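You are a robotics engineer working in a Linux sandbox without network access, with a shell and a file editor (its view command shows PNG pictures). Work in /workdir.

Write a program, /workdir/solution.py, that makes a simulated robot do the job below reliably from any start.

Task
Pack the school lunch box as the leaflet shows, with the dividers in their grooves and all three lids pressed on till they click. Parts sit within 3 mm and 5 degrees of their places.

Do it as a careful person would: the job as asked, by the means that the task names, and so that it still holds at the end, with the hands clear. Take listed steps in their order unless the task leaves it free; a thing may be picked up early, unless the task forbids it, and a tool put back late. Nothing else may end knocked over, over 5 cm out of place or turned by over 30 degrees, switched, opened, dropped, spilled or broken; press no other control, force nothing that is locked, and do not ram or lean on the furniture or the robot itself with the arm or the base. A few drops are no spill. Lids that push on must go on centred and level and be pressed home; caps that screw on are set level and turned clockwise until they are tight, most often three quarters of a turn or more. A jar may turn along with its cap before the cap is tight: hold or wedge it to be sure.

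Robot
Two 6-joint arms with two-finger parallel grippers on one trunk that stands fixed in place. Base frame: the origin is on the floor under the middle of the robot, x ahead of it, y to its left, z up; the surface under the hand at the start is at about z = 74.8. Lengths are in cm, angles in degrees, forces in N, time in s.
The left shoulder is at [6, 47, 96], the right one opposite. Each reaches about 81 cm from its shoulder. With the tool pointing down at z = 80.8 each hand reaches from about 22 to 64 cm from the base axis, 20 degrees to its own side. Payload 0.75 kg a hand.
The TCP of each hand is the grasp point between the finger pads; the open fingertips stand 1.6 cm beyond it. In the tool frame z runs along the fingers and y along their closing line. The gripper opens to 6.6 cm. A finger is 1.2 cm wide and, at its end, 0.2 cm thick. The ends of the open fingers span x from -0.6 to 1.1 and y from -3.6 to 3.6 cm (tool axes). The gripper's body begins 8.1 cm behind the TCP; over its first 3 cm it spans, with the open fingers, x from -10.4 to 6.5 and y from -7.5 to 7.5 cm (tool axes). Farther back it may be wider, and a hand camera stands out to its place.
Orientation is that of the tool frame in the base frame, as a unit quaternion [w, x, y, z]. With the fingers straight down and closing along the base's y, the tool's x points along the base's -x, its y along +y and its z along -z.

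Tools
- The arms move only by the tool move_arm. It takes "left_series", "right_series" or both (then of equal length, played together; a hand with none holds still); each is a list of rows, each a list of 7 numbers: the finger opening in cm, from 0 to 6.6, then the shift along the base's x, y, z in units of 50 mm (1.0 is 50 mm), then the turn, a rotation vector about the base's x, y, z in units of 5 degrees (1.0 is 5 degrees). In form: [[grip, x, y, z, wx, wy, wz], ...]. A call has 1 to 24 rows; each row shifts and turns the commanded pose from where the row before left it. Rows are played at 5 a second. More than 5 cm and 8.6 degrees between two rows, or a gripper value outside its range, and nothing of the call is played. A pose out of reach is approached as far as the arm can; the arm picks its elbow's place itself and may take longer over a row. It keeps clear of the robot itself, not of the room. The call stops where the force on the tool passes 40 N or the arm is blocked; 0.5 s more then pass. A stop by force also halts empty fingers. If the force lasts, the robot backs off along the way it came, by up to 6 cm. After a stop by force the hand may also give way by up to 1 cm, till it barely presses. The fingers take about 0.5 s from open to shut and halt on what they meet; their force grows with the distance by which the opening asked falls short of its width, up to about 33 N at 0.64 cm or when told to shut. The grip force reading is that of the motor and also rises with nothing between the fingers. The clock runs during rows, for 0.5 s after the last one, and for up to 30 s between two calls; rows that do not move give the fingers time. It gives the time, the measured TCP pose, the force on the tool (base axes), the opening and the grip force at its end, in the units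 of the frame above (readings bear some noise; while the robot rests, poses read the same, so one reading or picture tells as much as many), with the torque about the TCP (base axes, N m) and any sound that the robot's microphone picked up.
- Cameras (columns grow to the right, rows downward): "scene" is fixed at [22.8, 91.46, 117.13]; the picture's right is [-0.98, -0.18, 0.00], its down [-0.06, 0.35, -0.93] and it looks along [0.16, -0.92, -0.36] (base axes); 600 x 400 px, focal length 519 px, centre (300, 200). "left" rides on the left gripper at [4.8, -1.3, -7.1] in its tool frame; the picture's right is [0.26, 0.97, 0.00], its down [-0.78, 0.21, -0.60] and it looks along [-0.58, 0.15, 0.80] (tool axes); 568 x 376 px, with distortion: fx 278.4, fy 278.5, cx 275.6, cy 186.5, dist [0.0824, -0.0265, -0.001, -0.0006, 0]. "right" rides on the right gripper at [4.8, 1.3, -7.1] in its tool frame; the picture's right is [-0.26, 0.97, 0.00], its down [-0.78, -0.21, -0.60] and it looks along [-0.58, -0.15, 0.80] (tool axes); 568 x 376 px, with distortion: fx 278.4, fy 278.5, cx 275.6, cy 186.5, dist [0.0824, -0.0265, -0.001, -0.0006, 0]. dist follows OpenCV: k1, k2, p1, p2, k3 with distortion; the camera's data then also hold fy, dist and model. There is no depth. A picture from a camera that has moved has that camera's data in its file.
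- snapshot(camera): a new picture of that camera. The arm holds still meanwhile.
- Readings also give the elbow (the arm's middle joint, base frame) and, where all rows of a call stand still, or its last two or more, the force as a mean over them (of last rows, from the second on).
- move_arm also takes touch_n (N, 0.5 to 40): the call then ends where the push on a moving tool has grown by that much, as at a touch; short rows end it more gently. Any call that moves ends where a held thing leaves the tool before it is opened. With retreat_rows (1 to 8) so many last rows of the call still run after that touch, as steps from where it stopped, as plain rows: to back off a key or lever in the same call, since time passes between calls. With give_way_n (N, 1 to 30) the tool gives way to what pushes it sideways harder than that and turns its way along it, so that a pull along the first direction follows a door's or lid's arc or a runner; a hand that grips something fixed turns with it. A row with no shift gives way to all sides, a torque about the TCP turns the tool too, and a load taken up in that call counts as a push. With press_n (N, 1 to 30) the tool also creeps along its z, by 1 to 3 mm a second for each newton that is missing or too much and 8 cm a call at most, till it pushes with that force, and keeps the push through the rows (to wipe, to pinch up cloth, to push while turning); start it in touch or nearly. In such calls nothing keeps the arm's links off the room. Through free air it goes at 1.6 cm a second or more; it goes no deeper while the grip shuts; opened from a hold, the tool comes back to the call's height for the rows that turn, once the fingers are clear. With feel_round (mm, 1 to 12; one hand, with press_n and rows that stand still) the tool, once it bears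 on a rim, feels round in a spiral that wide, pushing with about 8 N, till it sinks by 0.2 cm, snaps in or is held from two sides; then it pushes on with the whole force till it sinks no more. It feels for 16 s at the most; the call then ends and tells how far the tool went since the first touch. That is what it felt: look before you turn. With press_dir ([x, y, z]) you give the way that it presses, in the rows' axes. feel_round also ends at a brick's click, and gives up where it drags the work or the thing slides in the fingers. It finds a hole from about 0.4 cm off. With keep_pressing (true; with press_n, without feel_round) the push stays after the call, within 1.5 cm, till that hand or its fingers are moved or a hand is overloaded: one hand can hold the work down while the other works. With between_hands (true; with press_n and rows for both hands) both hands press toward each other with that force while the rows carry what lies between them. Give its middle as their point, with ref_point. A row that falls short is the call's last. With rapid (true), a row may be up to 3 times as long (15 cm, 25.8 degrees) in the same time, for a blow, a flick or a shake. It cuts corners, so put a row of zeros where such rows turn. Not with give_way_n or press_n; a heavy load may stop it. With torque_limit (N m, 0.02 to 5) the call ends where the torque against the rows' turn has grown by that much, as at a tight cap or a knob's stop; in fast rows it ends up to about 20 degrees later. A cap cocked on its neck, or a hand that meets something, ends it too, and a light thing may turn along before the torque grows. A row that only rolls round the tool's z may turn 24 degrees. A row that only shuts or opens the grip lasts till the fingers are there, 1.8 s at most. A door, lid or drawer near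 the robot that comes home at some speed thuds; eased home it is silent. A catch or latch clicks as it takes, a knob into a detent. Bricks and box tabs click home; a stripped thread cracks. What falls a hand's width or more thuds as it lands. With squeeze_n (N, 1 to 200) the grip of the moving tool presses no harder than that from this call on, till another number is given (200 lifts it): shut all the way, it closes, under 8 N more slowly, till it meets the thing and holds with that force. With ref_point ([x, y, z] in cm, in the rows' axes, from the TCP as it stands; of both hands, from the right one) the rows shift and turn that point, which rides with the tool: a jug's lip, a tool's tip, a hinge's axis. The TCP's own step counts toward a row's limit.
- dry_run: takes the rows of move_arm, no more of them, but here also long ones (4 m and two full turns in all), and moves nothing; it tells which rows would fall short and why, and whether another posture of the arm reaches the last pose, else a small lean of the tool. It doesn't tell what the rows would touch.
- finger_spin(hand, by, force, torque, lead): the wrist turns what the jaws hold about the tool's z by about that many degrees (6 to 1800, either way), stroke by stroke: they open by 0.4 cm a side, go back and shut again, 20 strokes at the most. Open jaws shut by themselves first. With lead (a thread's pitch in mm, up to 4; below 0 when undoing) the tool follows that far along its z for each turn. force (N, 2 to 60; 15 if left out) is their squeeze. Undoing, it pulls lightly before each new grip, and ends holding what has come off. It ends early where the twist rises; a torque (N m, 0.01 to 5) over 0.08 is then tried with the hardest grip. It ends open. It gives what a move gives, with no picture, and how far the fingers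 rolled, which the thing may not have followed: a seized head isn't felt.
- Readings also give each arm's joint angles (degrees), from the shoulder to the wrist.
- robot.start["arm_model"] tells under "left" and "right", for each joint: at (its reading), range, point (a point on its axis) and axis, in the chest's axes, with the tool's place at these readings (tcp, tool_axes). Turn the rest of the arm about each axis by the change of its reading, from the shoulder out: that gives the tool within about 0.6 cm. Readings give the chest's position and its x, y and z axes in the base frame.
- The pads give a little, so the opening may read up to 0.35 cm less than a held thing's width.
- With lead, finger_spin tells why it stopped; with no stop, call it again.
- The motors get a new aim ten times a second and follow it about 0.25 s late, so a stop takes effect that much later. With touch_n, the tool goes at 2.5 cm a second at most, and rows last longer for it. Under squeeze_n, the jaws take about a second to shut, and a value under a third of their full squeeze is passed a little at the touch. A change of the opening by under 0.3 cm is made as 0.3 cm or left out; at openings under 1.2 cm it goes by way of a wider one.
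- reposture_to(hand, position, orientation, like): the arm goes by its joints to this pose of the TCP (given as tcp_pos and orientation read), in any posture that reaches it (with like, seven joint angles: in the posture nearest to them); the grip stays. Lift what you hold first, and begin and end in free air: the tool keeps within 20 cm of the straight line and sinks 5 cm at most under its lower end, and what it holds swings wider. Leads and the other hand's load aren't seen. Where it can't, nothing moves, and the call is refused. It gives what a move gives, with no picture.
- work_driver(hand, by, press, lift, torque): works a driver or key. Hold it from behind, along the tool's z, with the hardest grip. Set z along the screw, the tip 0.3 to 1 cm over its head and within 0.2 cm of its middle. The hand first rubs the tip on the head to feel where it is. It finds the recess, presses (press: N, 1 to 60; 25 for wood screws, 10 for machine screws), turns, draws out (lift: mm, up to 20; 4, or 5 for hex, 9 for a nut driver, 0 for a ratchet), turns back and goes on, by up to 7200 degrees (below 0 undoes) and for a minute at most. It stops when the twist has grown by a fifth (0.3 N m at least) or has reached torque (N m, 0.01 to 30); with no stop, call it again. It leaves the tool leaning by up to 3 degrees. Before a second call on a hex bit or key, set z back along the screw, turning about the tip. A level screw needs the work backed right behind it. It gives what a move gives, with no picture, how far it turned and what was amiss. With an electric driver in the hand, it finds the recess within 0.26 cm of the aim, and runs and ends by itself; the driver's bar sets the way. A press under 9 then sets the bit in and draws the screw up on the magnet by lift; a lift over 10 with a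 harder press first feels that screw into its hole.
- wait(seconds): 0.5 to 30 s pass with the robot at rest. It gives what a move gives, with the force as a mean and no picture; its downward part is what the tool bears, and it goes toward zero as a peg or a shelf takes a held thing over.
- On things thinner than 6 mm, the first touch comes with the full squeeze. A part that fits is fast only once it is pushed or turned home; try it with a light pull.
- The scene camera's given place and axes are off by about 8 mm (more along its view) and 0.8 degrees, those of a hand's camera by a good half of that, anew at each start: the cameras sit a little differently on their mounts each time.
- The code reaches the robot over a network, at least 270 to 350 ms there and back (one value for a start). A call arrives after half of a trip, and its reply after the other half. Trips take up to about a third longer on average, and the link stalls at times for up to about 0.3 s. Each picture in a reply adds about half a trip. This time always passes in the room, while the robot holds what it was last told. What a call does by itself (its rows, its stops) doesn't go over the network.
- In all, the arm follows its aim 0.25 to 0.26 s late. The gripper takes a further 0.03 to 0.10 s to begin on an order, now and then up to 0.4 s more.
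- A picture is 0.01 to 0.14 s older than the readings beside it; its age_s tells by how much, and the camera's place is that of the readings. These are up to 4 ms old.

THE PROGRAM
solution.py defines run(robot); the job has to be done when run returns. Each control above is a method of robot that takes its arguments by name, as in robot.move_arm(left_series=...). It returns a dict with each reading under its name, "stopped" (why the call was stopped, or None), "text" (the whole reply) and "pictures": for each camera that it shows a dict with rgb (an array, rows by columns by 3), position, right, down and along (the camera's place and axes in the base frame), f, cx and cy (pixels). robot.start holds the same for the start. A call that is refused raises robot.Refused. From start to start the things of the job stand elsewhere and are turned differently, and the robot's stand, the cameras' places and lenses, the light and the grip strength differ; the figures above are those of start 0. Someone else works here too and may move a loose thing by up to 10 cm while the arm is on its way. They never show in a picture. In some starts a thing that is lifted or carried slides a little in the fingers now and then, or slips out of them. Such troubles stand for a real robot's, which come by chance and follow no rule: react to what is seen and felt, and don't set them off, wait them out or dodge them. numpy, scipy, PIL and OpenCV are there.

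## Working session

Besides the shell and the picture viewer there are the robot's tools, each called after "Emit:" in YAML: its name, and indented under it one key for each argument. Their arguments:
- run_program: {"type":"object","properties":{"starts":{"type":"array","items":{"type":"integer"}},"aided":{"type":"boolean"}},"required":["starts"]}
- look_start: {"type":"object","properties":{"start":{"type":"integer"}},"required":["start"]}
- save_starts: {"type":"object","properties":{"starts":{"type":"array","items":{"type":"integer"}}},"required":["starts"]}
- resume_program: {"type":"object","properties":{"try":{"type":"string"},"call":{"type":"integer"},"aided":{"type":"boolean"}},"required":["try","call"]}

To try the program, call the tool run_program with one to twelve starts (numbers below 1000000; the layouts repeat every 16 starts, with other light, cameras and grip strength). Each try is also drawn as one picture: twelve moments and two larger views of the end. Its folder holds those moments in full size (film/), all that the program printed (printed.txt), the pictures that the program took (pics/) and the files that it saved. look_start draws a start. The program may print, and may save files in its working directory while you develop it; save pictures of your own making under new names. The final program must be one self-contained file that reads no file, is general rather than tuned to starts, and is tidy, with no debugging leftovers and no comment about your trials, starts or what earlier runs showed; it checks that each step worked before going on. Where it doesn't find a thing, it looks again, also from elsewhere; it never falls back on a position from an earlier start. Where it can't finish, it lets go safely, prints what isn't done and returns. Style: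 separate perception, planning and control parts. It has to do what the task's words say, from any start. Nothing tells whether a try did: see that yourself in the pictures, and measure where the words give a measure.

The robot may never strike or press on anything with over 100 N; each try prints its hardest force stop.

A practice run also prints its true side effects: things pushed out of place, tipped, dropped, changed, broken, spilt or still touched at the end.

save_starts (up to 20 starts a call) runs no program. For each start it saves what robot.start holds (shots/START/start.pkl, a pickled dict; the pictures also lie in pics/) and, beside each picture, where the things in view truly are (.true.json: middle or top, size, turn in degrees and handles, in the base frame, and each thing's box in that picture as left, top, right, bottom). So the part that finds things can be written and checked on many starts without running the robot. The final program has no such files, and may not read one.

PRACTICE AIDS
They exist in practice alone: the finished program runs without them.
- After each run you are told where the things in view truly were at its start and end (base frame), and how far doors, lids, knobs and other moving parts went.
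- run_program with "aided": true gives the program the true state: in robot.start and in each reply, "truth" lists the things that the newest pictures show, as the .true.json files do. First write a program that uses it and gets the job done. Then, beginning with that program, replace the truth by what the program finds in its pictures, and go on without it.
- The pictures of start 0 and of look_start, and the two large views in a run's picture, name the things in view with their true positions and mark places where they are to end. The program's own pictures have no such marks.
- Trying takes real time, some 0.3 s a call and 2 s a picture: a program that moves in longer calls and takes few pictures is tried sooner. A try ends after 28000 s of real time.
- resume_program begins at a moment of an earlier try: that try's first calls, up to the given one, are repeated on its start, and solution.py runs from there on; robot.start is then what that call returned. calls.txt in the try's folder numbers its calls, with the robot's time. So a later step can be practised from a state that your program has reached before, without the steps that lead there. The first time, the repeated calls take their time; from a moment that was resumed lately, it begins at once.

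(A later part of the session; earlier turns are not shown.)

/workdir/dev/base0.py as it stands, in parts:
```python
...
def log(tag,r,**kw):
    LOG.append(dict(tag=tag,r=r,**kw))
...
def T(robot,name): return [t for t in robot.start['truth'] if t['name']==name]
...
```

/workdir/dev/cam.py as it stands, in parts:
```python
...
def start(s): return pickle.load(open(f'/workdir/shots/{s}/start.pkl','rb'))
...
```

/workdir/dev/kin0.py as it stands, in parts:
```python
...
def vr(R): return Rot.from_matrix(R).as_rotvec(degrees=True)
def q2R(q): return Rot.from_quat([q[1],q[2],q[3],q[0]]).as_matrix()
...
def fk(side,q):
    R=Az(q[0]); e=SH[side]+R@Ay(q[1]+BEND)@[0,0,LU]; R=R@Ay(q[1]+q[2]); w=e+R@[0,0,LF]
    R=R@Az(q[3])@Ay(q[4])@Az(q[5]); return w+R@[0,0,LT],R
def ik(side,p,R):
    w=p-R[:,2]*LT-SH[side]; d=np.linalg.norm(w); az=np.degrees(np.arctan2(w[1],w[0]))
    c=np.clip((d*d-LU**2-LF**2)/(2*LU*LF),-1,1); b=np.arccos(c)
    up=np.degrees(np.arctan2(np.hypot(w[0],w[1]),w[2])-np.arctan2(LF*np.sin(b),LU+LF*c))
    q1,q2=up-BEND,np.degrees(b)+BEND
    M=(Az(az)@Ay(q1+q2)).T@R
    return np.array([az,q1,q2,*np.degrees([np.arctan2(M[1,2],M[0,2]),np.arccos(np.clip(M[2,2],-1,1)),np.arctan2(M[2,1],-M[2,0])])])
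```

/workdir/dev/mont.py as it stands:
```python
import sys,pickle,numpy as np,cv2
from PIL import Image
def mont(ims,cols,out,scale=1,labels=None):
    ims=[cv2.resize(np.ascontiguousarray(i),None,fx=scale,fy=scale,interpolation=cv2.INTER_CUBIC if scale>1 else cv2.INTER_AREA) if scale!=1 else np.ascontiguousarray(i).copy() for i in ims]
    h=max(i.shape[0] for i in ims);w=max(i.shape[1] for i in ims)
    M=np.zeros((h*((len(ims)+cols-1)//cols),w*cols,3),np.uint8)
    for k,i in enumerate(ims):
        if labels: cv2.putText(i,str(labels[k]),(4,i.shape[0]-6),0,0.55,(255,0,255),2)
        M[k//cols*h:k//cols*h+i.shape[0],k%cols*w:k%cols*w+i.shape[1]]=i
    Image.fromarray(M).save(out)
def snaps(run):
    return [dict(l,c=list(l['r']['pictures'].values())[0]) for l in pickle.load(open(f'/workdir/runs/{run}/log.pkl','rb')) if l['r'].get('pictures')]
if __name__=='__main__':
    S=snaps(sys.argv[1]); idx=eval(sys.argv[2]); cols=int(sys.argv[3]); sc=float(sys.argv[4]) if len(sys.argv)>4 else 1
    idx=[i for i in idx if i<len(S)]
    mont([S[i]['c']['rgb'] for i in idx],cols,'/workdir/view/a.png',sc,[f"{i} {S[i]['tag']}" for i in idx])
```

View /workdir/start0/pics/000_scene.png

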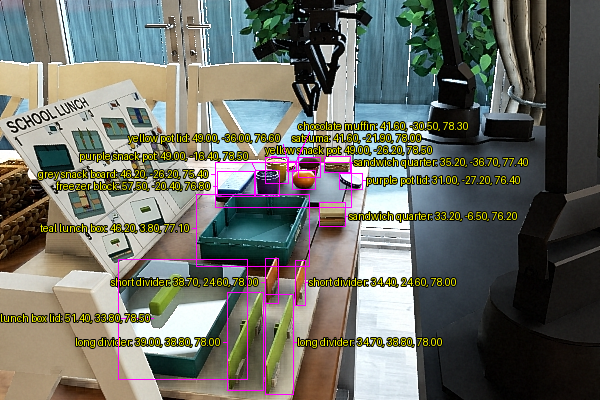

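View /workdir/view/a.png

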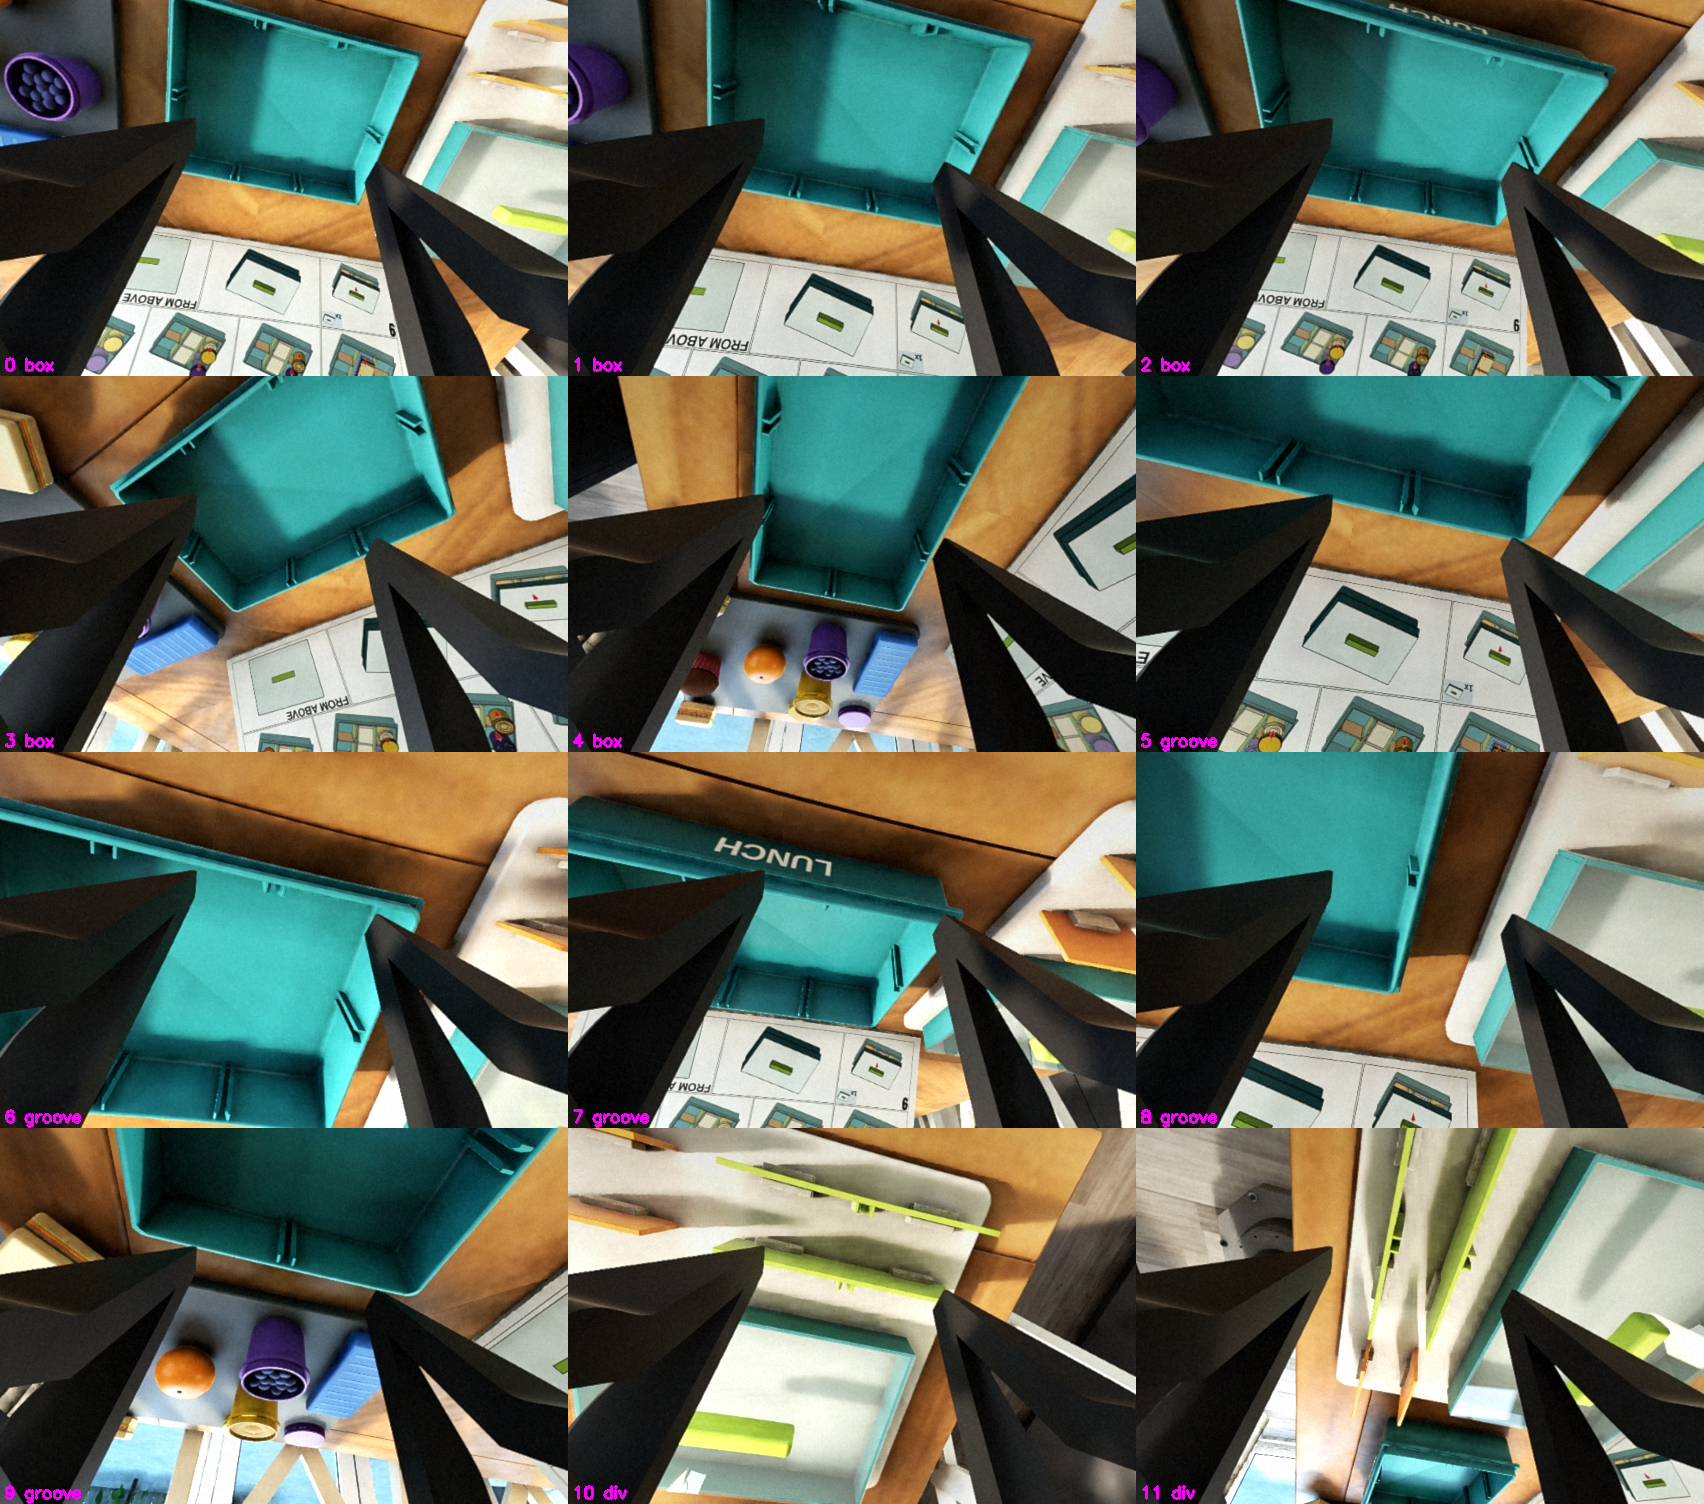

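```bash
cd /workdir && python3 dev/mont.py 004_start1 "[12,13,14,15,16,17,21,22,23,24,25,26,27,18,20]" 3 && cp view/a.png view/b.png; sed -n 120,400p truths.txt | grep -v "long div\|short div"
```

```text
== start 7 [32.84, 13.24, 101.61] [42.32, -27.32, 100.91] [ 10.67  93.12 110.97] [ 0.3205 -0.902  -0.2891] [-0.0, 0.0, 96.01]
    chocolate muffin   [40.8, -31.1, 78.3] [5.4, 5.4, 4.7] -91.0 0 {}
    freezer block      [56.8, -21.2, 76.8] [5.4, 13.6, 1.6] -1.0 0 {}
    grey snack board   [45.5, -26.8, 75.4] [27.0, 29.0, 1.2] -91.0 0 {}
    lunch box lid      [51.4, 33.8, 78.5] [22.3, 16.3, 5.0] -90.0 0 {}
    purple pot lid     [56.6, -36.8, 76.6] [5.7, 5.7, 1.2] -91.0 0 {}
    purple snack pot   [48.4, -17.1, 78.5] [5.5, 5.5, 5.0] -91.0 0 {}
    sandwich quarter   [29.4, -37.5, 77.0] [5.2, 6.2, 2.8] 179.0 20 {}
    sandwich quarter   [32.4, -6.5, 76.2] [5.2, 6.2, 2.8] -47.0 0 {}
    satsuma            [31.6, -26.7, 78.0] [5.4, 5.4, 4.1] -85.0 0 {}
    teal lunch box     [46.2, 3.8, 77.1] [22.4, 16.4, 4.6] -90.0 0 {}
    yellow pot lid     [48.1, -36.7, 76.6] [5.7, 5.7, 1.2] -91.0 0 {}
    yellow snack pot   [48.3, -26.9, 78.5] [5.5, 5.5, 5.0] -91.0 0 {}
== start 8 [33.37, 11.88, 101.25] [36.51, -20.46, 105.29] [  6.48  86.12 118.02] [ 0.3792 -0.8365 -0.3956] [0.0, 0.0, 95.99]
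    chocolate muffin   [41.6, -30.5, 78.3] [5.4, 5.4, 4.7] -90.0 0 {}
    freezer block      [57.5, -20.4, 76.8] [5.4, 13.6, 1.6] 0.0 0 {}
    grey snack board   [46.2, -26.2, 75.4] [27.0, 29.0, 1.2] -90.0 0 {}
    lunch box lid      [51.4, 33.8, 78.5] [22.3, 16.3, 5.0] -90.0 0 {}
    purple pot lid     [57.5, -36.0, 76.6] [5.7, 5.7, 1.2] -90.0 0 {}
    purple snack pot   [30.4, -1.8, 77.3] [5.5, 5.5, 5.0] 75.0 0 {}
    sandwich quarter   [30.2, -40.2, 77.0] [5.2, 6.2, 2.8] 4.0 19 {}
    sandwich quarter   [35.2, -15.7, 77.4] [5.2, 6.2, 2.8] -90.0 0 {}
    satsuma            [41.6, -21.9, 78.0] [5.4, 5.4, 4.1] -90.0 0 {}
    teal lunch box     [46.2, 3.8, 77.1] [22.4, 16.4, 4.6] -90.0 0 {}
    yellow pot lid     [32.5, -25.0, 76.6] [5.7, 5.7, 1.2] 17.0 0 {}
    yellow snack pot   [49.0, -26.2, 78.5] [5.5, 5.5, 5.0] -90.0 0 {}
== start 9 [35.32, 1.57, 96.46] [33.18, -25.53, 107.15] [  6.87 -92.24 125.66] [ 0.3527  0.8211 -0.4488] [0.01, 0.0, 96.0]
    chocolate muffin   [41.6, -40.5, 78.3] [5.4, 5.4, 4.7] -90.0 0 {}
    freezer block      [57.5, -30.4, 76.8] [5.4, 13.6, 1.6] 0.0 0 {}
    lunch box lid      [50.9, 25.6, 78.5] [22.3, 16.3, 5.0] -91.0 0 {}
    purple pot lid     [57.5, -46.0, 76.6] [5.7, 5.7, 1.2] -90.0 0 {}
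    purple snack pot   [29.4, -38.6, 77.9] [5.5, 5.5, 5.0] 74.0 19 {}
    sandwich quarter   [31.7, -18.5, 76.2] [5.2, 6.2, 2.8] -126.0 0 {}
    sandwich quarter   [33.1, -48.3, 77.4] [5.2, 6.2, 2.8] -120.0 0 {}
    satsuma            [33.3, -30.9, 78.0] [5.4, 5.4, 4.1] -174.0 0 {}
    teal lunch box     [46.2, -6.2, 77.1] [22.4, 16.4, 4.6] -90.0 0 {}
    white draining boa [45.7, 25.7, 76.0] [27.0, 29.0, 2.4] -91.0 0 {}
    yellow pot lid     [49.0, -46.0, 76.6] [5.7, 5.7, 1.2] -90.0 0 {}
    yellow snack pot   [49.0, -36.2, 78.5] [5.5, 5.5, 5.0] -90.0 0 {}
== start 10 [34.79, 6.64, 103.51] [39.02, -34.55, 108.93] [ 17.98 -92.58 122.24] [ 0.2595  0.8569 -0.4454] [-0.01, 0.01, 96.0]
    chocolate muffin   [46.6, -40.5, 78.3] [5.4, 5.4, 4.7] -90.0 0 {}
    freezer block      [62.5, -30.4, 76.8] [5.4, 13.6, 1.6] 0.0 0 {}
    grey snack board   [51.2, -36.2, 75.4] [27.0, 29.0, 1.2] -90.0 0 {}
    lunch box lid      [56.4, 23.8, 78.5] [22.3, 16.3, 5.0] -90.0 0 {}
    purple pot lid     [38.2, -35.6, 76.6] [5.7, 5.7, 1.2] 169.0 0 {}
    purple snack pot   [38.0, -25.0, 78.5] [5.5, 5.5, 5.0] 78.0 0 {}
    sandwich quarter   [37.4, -51.1, 77.0] [5.2, 6.2, 2.8] 90.0 20 {}
    sandwich quarter   [37.8, -17.0, 76.2] [5.2, 6.2, 2.8] -172.0 0 {}
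    satsuma            [46.6, -31.9, 78.0] [5.4, 5.4, 4.1] -90.0 0 {}
    teal lunch box     [51.2, -6.2, 77.1] [22.4, 16.4, 4.6] -90.0 0 {}
    yellow pot lid     [54.0, -46.0, 76.6] [5.7, 5.7, 1.2] -90.0 0 {}
    yellow snack pot   [54.0, -36.2, 78.5] [5.5, 5.5, 5.0] -90.0 0 {}
== start 11 [34.88, 5.75, 96.54] [39.04, -28.08, 102.63] [ 28.6   84.3  122.67] [ 0.1547 -0.8883 -0.4324] [0.01, -0.01, 96.0]
    chocolate muffin   [35.9, -30.5, 78.3] [5.4, 5.4, 4.7] -130.0 0 {}
    freezer block      [61.8, -25.4, 76.8] [5.4, 13.6, 1.6] -3.0 0 {}
    grey snack board   [50.3, -30.7, 75.4] [27.0, 29.0, 1.2] -93.0 0 {}
    lunch box lid      [56.4, 28.8, 78.5] [22.3, 16.3, 5.0] -90.0 0 {}
    purple pot lid     [61.1, -40.9, 76.6] [5.7, 5.7, 1.2] -93.0 0 {}
    purple snack pot   [53.5, -21.0, 78.5] [5.5, 5.5, 5.0] -93.0 0 {}
    sandwich quarter   [37.0, -45.0, 77.0] [5.2, 6.2, 2.8] 177.0 17 {}
    sandwich quarter   [38.0, -19.3, 77.4] [5.2, 6.2, 2.8] -38.0 0 {}
    satsuma            [35.5, -9.3, 76.8] [5.4, 5.4, 4.1] -63.0 0 {}
    teal lunch box     [51.2, -1.2, 77.1] [22.4, 16.4, 4.6] -90.0 0 {}
    yellow pot lid     [52.7, -40.6, 76.6] [5.7, 5.7, 1.2] -93.0 0 {}
    yellow snack pot   [53.1, -30.8, 78.5] [5.5, 5.5, 5.0] -93.0 0 {}
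== start 12 [26.28, 12.27, 107.57] [33.26, -71.17, 106.56] [-13.99 113.54 133.32] [ 0.4705 -0.8049 -0.3616] [-0.01, -0.01, 96.0]
    chocolate muffin   [42.9, -21.3, 78.3] [5.4, 5.4, 4.7] 106.0 0 {}
    freezer block      [67.5, -15.4, 76.8] [5.4, 13.6, 1.6] 0.0 0 {}
    lunch box lid      [61.4, 38.8, 78.5] [22.3, 16.3, 5.0] -90.0 0 {}
    purple pot lid     [67.5, -31.0, 76.6] [5.7, 5.7, 1.2] -90.0 0 {}
    purple snack pot   [59.0, -11.4, 78.5] [5.5, 5.5, 5.0] -90.0 0 {}
    sandwich quarter   [43.1, -1.9, 76.2] [5.2, 6.2, 2.8] -20.0 0 {}
    sandwich quarter   [43.7, -36.3, 77.1] [5.2, 6.2, 2.8] 61.0 14 {}
    satsuma            [51.6, -16.9, 78.0] [5.4, 5.4, 4.1] -90.0 0 {}
    teal lunch box     [56.2, 8.8, 77.1] [22.4, 16.4, 4.6] -90.0 0 {}
    yellow pot lid     [59.0, -31.0, 76.6] [5.7, 5.7, 1.2] -90.0 0 {}
    yellow snack pot   [59.0, -21.2, 78.5] [5.5, 5.5, 5.0] -90.0 0 {}
== start 13 [33.22, 12.47, 104.52] [35.67, -21.82, 107.34] [ 10.76 -82.32 107.94] [ 0.3722  0.8979 -0.2349] [-0.0, -0.0, 96.01]
    chocolate muffin   [41.6, -25.5, 78.3] [5.4, 5.4, 4.7] -90.0 0 {}
    freezer block      [57.5, -15.4, 76.8] [5.4, 13.6, 1.6] 0.0 0 {}
    grey snack board   [46.2, -21.2, 75.4] [27.0, 29.0, 1.2] -90.0 0 {}
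    lunch box lid      [51.4, 38.8, 78.5] [22.3, 16.3, 5.0] -90.0 0 {}
    purple pot lid     [57.5, -31.0, 76.6] [5.7, 5.7, 1.2] -90.0 0 {}
    purple snack pot   [29.4, -13.7, 77.8] [5.5, 5.5, 5.0] -14.0 20 {}
    sandwich quarter   [33.7, -22.5, 77.4] [5.2, 6.2, 2.8] -139.0 0 {}
    sandwich quarter   [35.2, -31.7, 77.4] [5.2, 6.2, 2.8] -90.0 0 {}
    satsuma            [32.2, -0.3, 76.8] [5.4, 5.4, 4.1] 165.0 0 {}
    teal lunch box     [46.2, 8.8, 77.1] [22.4, 16.4, 4.6] -90.0 0 {}
    yellow pot lid     [49.0, -31.0, 76.6] [5.7, 5.7, 1.2] -90.0 0 {}
    yellow snack pot   [49.0, -21.2, 78.5] [5.5, 5.5, 5.0] -90.0 0 {}
== start 14 [46.27, 32.82, 99.17] [34.85, -5.82, 96.52] [ 14.17 106.03 108.34] [ 0.2726 -0.9352 -0.2258] [-0.01, -0.0, 96.01]
    chocolate muffin   [41.6, -20.5, 78.3] [5.4, 5.4, 4.7] -90.0 0 {}
    freezer block      [57.5, -10.4, 76.8] [5.4, 13.6, 1.6] 0.0 0 {}
    grey snack board   [46.2, -16.2, 75.4] [27.0, 29.0, 1.2] -90.0 0 {}
    lunch box lid      [51.4, 43.8, 78.5] [22.3, 16.3, 5.0] -90.0 0 {}
    purple pot lid     [57.5, -26.0, 76.6] [5.7, 5.7, 1.2] -90.0 0 {}
    purple snack pot   [49.0, -6.4, 78.5] [5.5, 5.5, 5.0] -90.0 0 {}
    sandwich quarter   [32.0, 4.0, 76.2] [5.2, 6.2, 2.8] 111.0 0 {}
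    sandwich quarter   [33.2, -23.9, 77.4] [5.2, 6.2, 2.8] 79.0 0 {}
    satsuma            [41.6, -11.9, 78.0] [5.4, 5.4, 4.1] -90.0 0 {}
    teal lunch box     [46.2, 13.8, 77.1] [22.4, 16.4, 4.6] -90.0 0 {}
    yellow pot lid     [32.4, -14.4, 76.6] [5.7, 5.7, 1.2] 111.0 0 {}
    yellow snack pot   [49.0, -16.2, 78.5] [5.5, 5.5, 5.0] -90.0 0 {}
== start 15 [35.42, 0.13, 98.91] [40.85, -35.52, 108.77] [ 10.98 -91.13 128.88] [ 0.3037  0.8087 -0.5038] [-0.01, 0.01, 96.0]
    chocolate muffin   [40.8, -40.5, 78.3] [5.4, 5.4, 4.7] -91.0 0 {}
    freezer block      [56.9, -30.6, 76.8] [5.4, 13.6, 1.6] -1.0 0 {}
    grey snack board   [45.5, -36.2, 75.4] [27.0, 29.0, 1.2] -91.0 0 {}
    lunch box lid      [51.4, 23.8, 78.5] [22.3, 16.3, 5.0] -90.0 0 {}
    purple pot lid     [56.7, -46.2, 76.6] [5.7, 5.7, 1.2] -91.0 0 {}
    purple snack pot   [30.5, -2.4, 77.3] [5.5, 5.5, 5.0] -99.0 0 {}
    sandwich quarter   [31.0, -50.7, 77.2] [5.2, 6.2, 2.8] 134.0 14 {}
    sandwich quarter   [34.6, -25.6, 77.4] [5.2, 6.2, 2.8] -91.0 0 {}
    satsuma            [30.2, -16.7, 76.8] [5.4, 5.4, 4.1] -120.0 0 {}
    teal lunch box     [46.2, -6.2, 77.1] [22.4, 16.4, 4.6] -90.0 0 {}
    yellow pot lid     [33.9, -35.7, 76.6] [5.7, 5.7, 1.2] -179.0 0 {}
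    yellow snack pot   [48.3, -36.3, 78.5] [5.5, 5.5, 5.0] -91.0 0 {}
```

View /workdir/view/b.png

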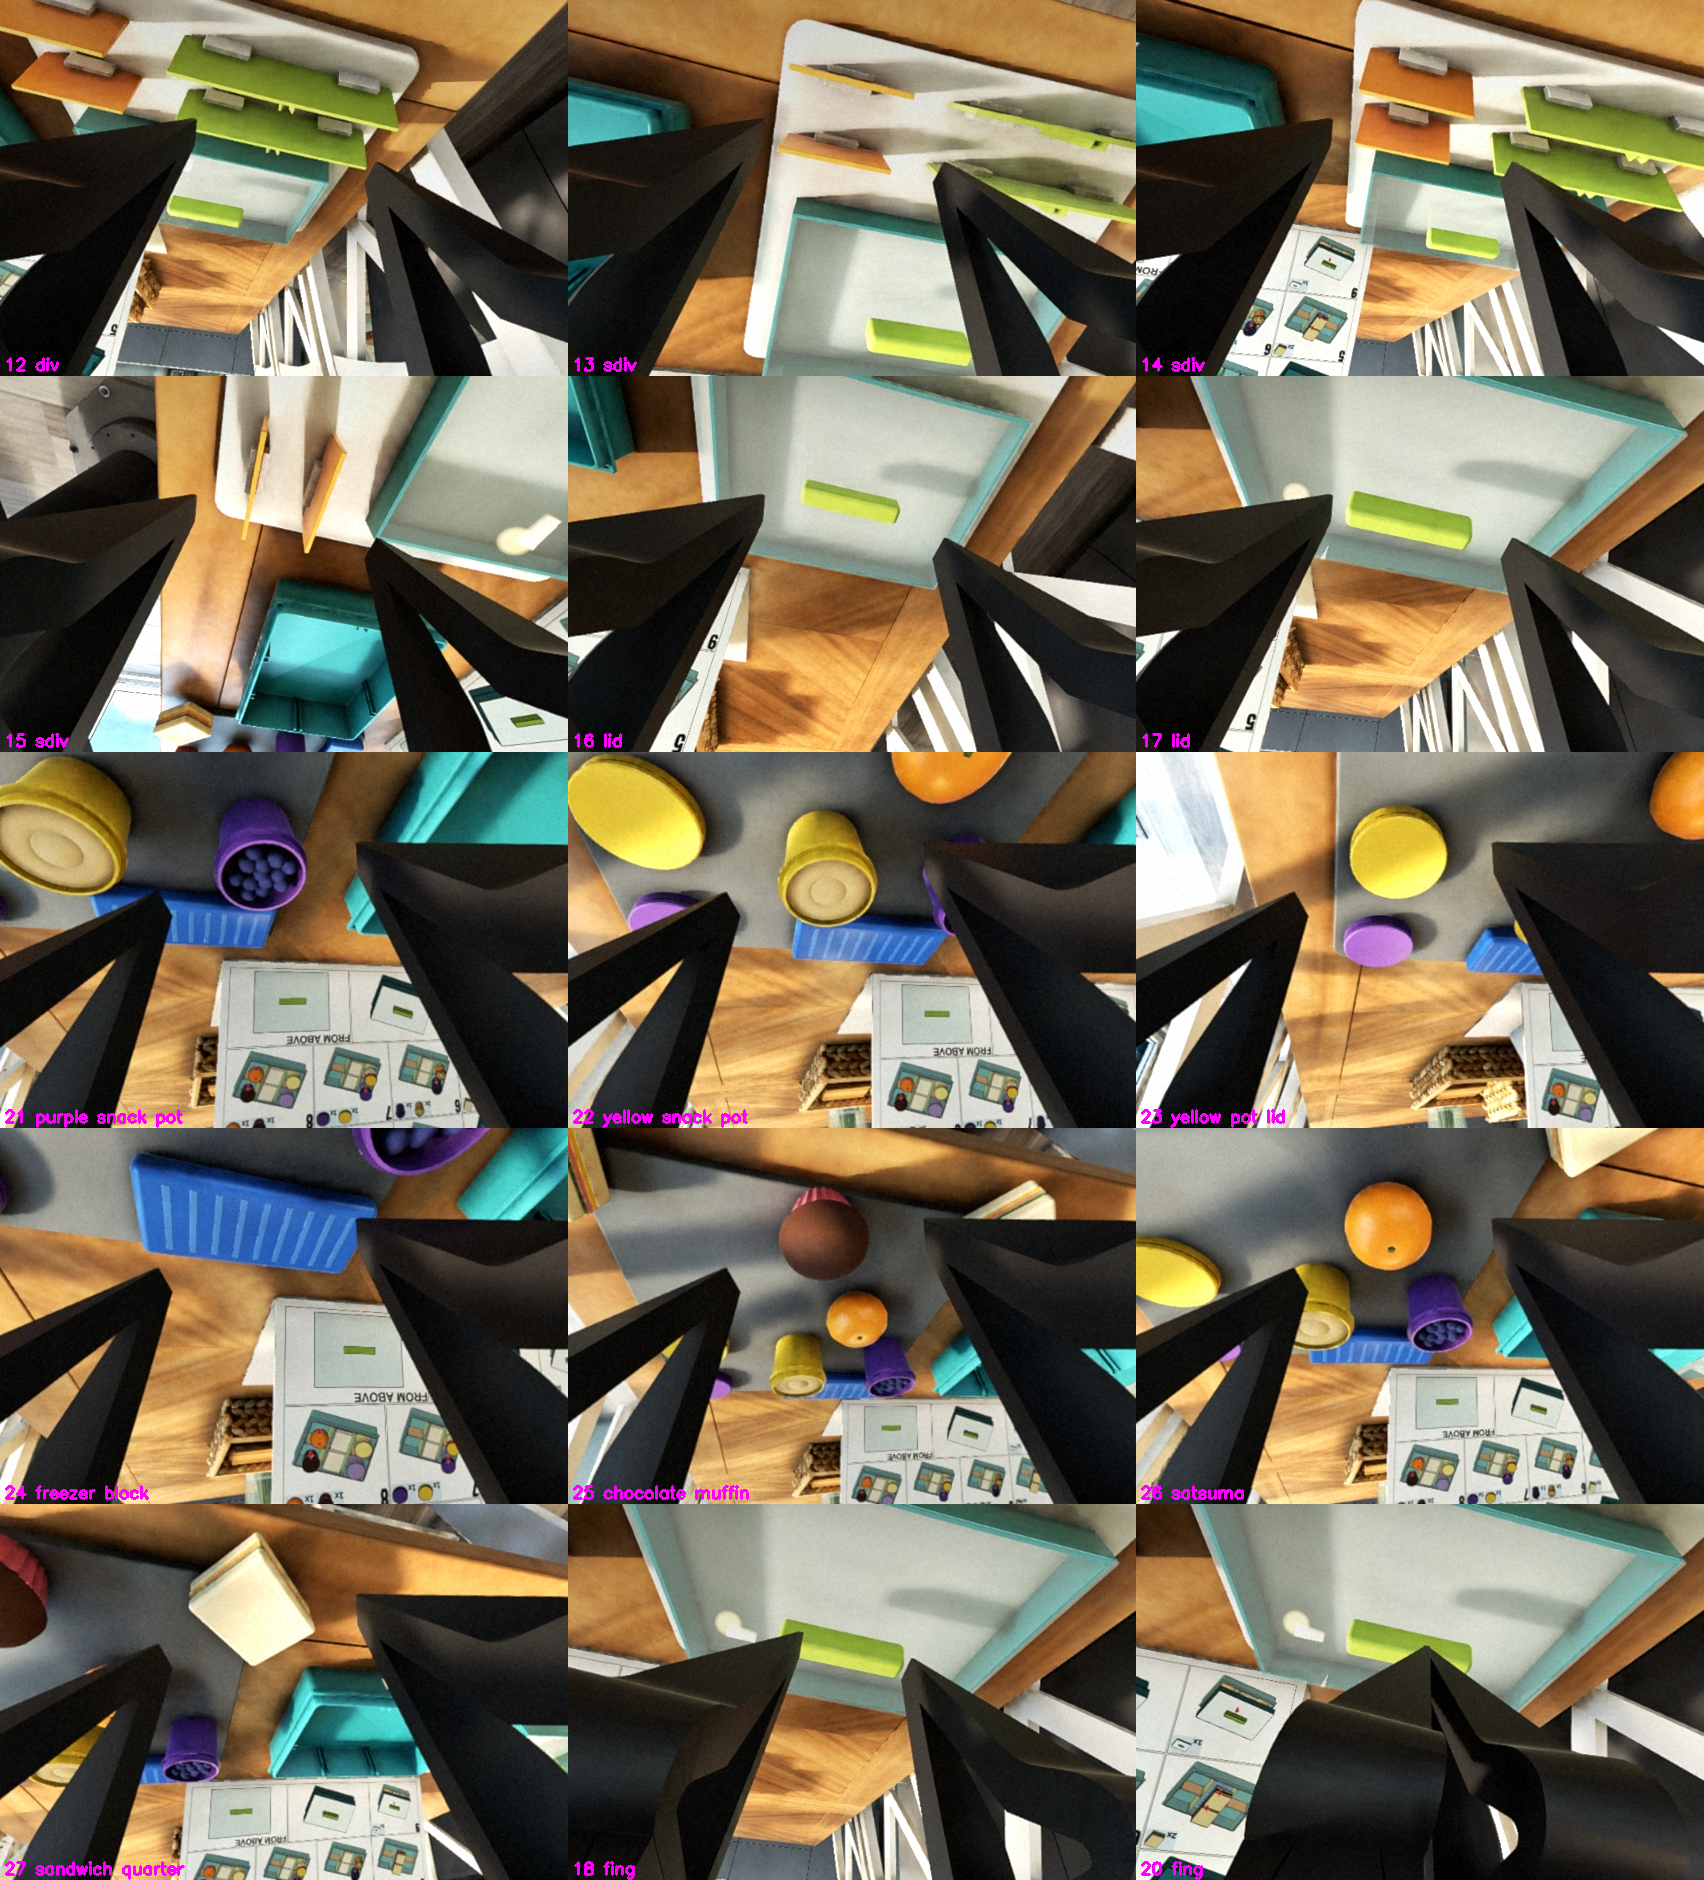

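```bash
cd /workdir && cat > dev/t7.py <<'EOF'
import pickle,sys,numpy as np
exec(open('dev/kin0.py').read())
np.set_printoptions(precision=3,suppress=True,linewidth=160)
def jacob(side,q):
    p,R=fk(side,q); J=np.zeros((6,6))
    for i in range(6):
        d=np.zeros(6); d[i]=1e-3; p2,R2=fk(side,q+d)
        J[:3,i]=(p2-p)/100/np.radians(1e-3); J[3:,i]=np.radians(vr(R2@R.T))/np.radians(1e-3)
    return J
D=[]
for run in ['004_start1','005_start0','006_start0','006_start4','006_start9']:
    L=pickle.load(open(f'runs/{run}/log.pkl','rb'))
    for l in L:
        if l['tag']!='move': continue
        r=l['r'];s=l['side']
        q=ik(s,np.array(r[s+'_tcp_pos']),q2R(r[s+'_orientation'])); qc=ik(s,l['p'],l['R'])
        tau=jacob(s,q).T@np.r_[r[s+'_ft_force'],r[s+'_torque']]
        D.append((run,s,q,qc,tau))
print(L[0]['r']['text'])
print([l for l in L if l['tag']!='move'][0]['r']['truth'][0])
import matplotlib
EOF
python3 dev/t7.py; python3 -c "
import pickle
s=pickle.load(open('/workdir/shots/0/start.pkl','rb'));print(s['arm_model']['left']); print(s.keys())"
```

```text
{'at': [50.78, 10.87, 0.01, 75.05, -0.01, 94.74, 50.64], 'range': [[-175.0, 175.0], [-104.0, 70.0], [0.0, 0.0], [2.0, 178.0], [-175.0, 175.0], [-105.0, 126.0], [-175.0, 175.0]], 'point': [[6.0, 47.0, -4.8], [6.0, 47.0, 0.0], [6.0, 47.0, 0.0], [13.27, 38.09, 28.34], [25.89, 22.63, 29.76], [32.2, 14.91, 30.48], [32.12, 15.0, 20.0]], 'axis': [[0.0, 0.0, -1.0], [0.7747, 0.6324, 0.0], [0.0, 0.0, 0.0], [0.7747, 0.6324, 0.0], [-0.6307, 0.7727, -0.0713], [0.7747, 0.6324, 0.0002], [0.007, -0.0089, 0.9999]], 'slides': [False, False, False, False, False, False, False], 'tcp': [32.06, 15.08, 10.5], 'tool_axes': [[-1.0, 0.0015, 0.0062], [0.0015, 1.0, 0.0089], [-0.0062, 0.0089, -0.9999]]}
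dict_keys(['stopped', 'text', 't', 'left_tcp_pos', 'left_orientation', 'left_ft_force', 'left_torque', 'left_gripper_width', 'left_finger_force', 'left_joint angles', 'left_elbow', 'right_tcp_pos', 'right_orientation', 'right_ft_force', 'right_torque', 'right_gripper_width', 'right_finger_force', 'right_joint angles', 'right_elbow', 'chest position', 'chest axes', 'pictures', 'arm_model'])Traceback (most recent call last):
  File "/workdir/dev/t7.py", line 12, in <module>
    L=pickle.load(open(f'runs/{run}/log.pkl','rb'))
                  ~~~~^^^^^^^^^^^^^^^^^^^^^^^^^^^^
FileNotFoundError: [Errno 2] No such file or directory: 'runs/005_start0/log.pkl'
```

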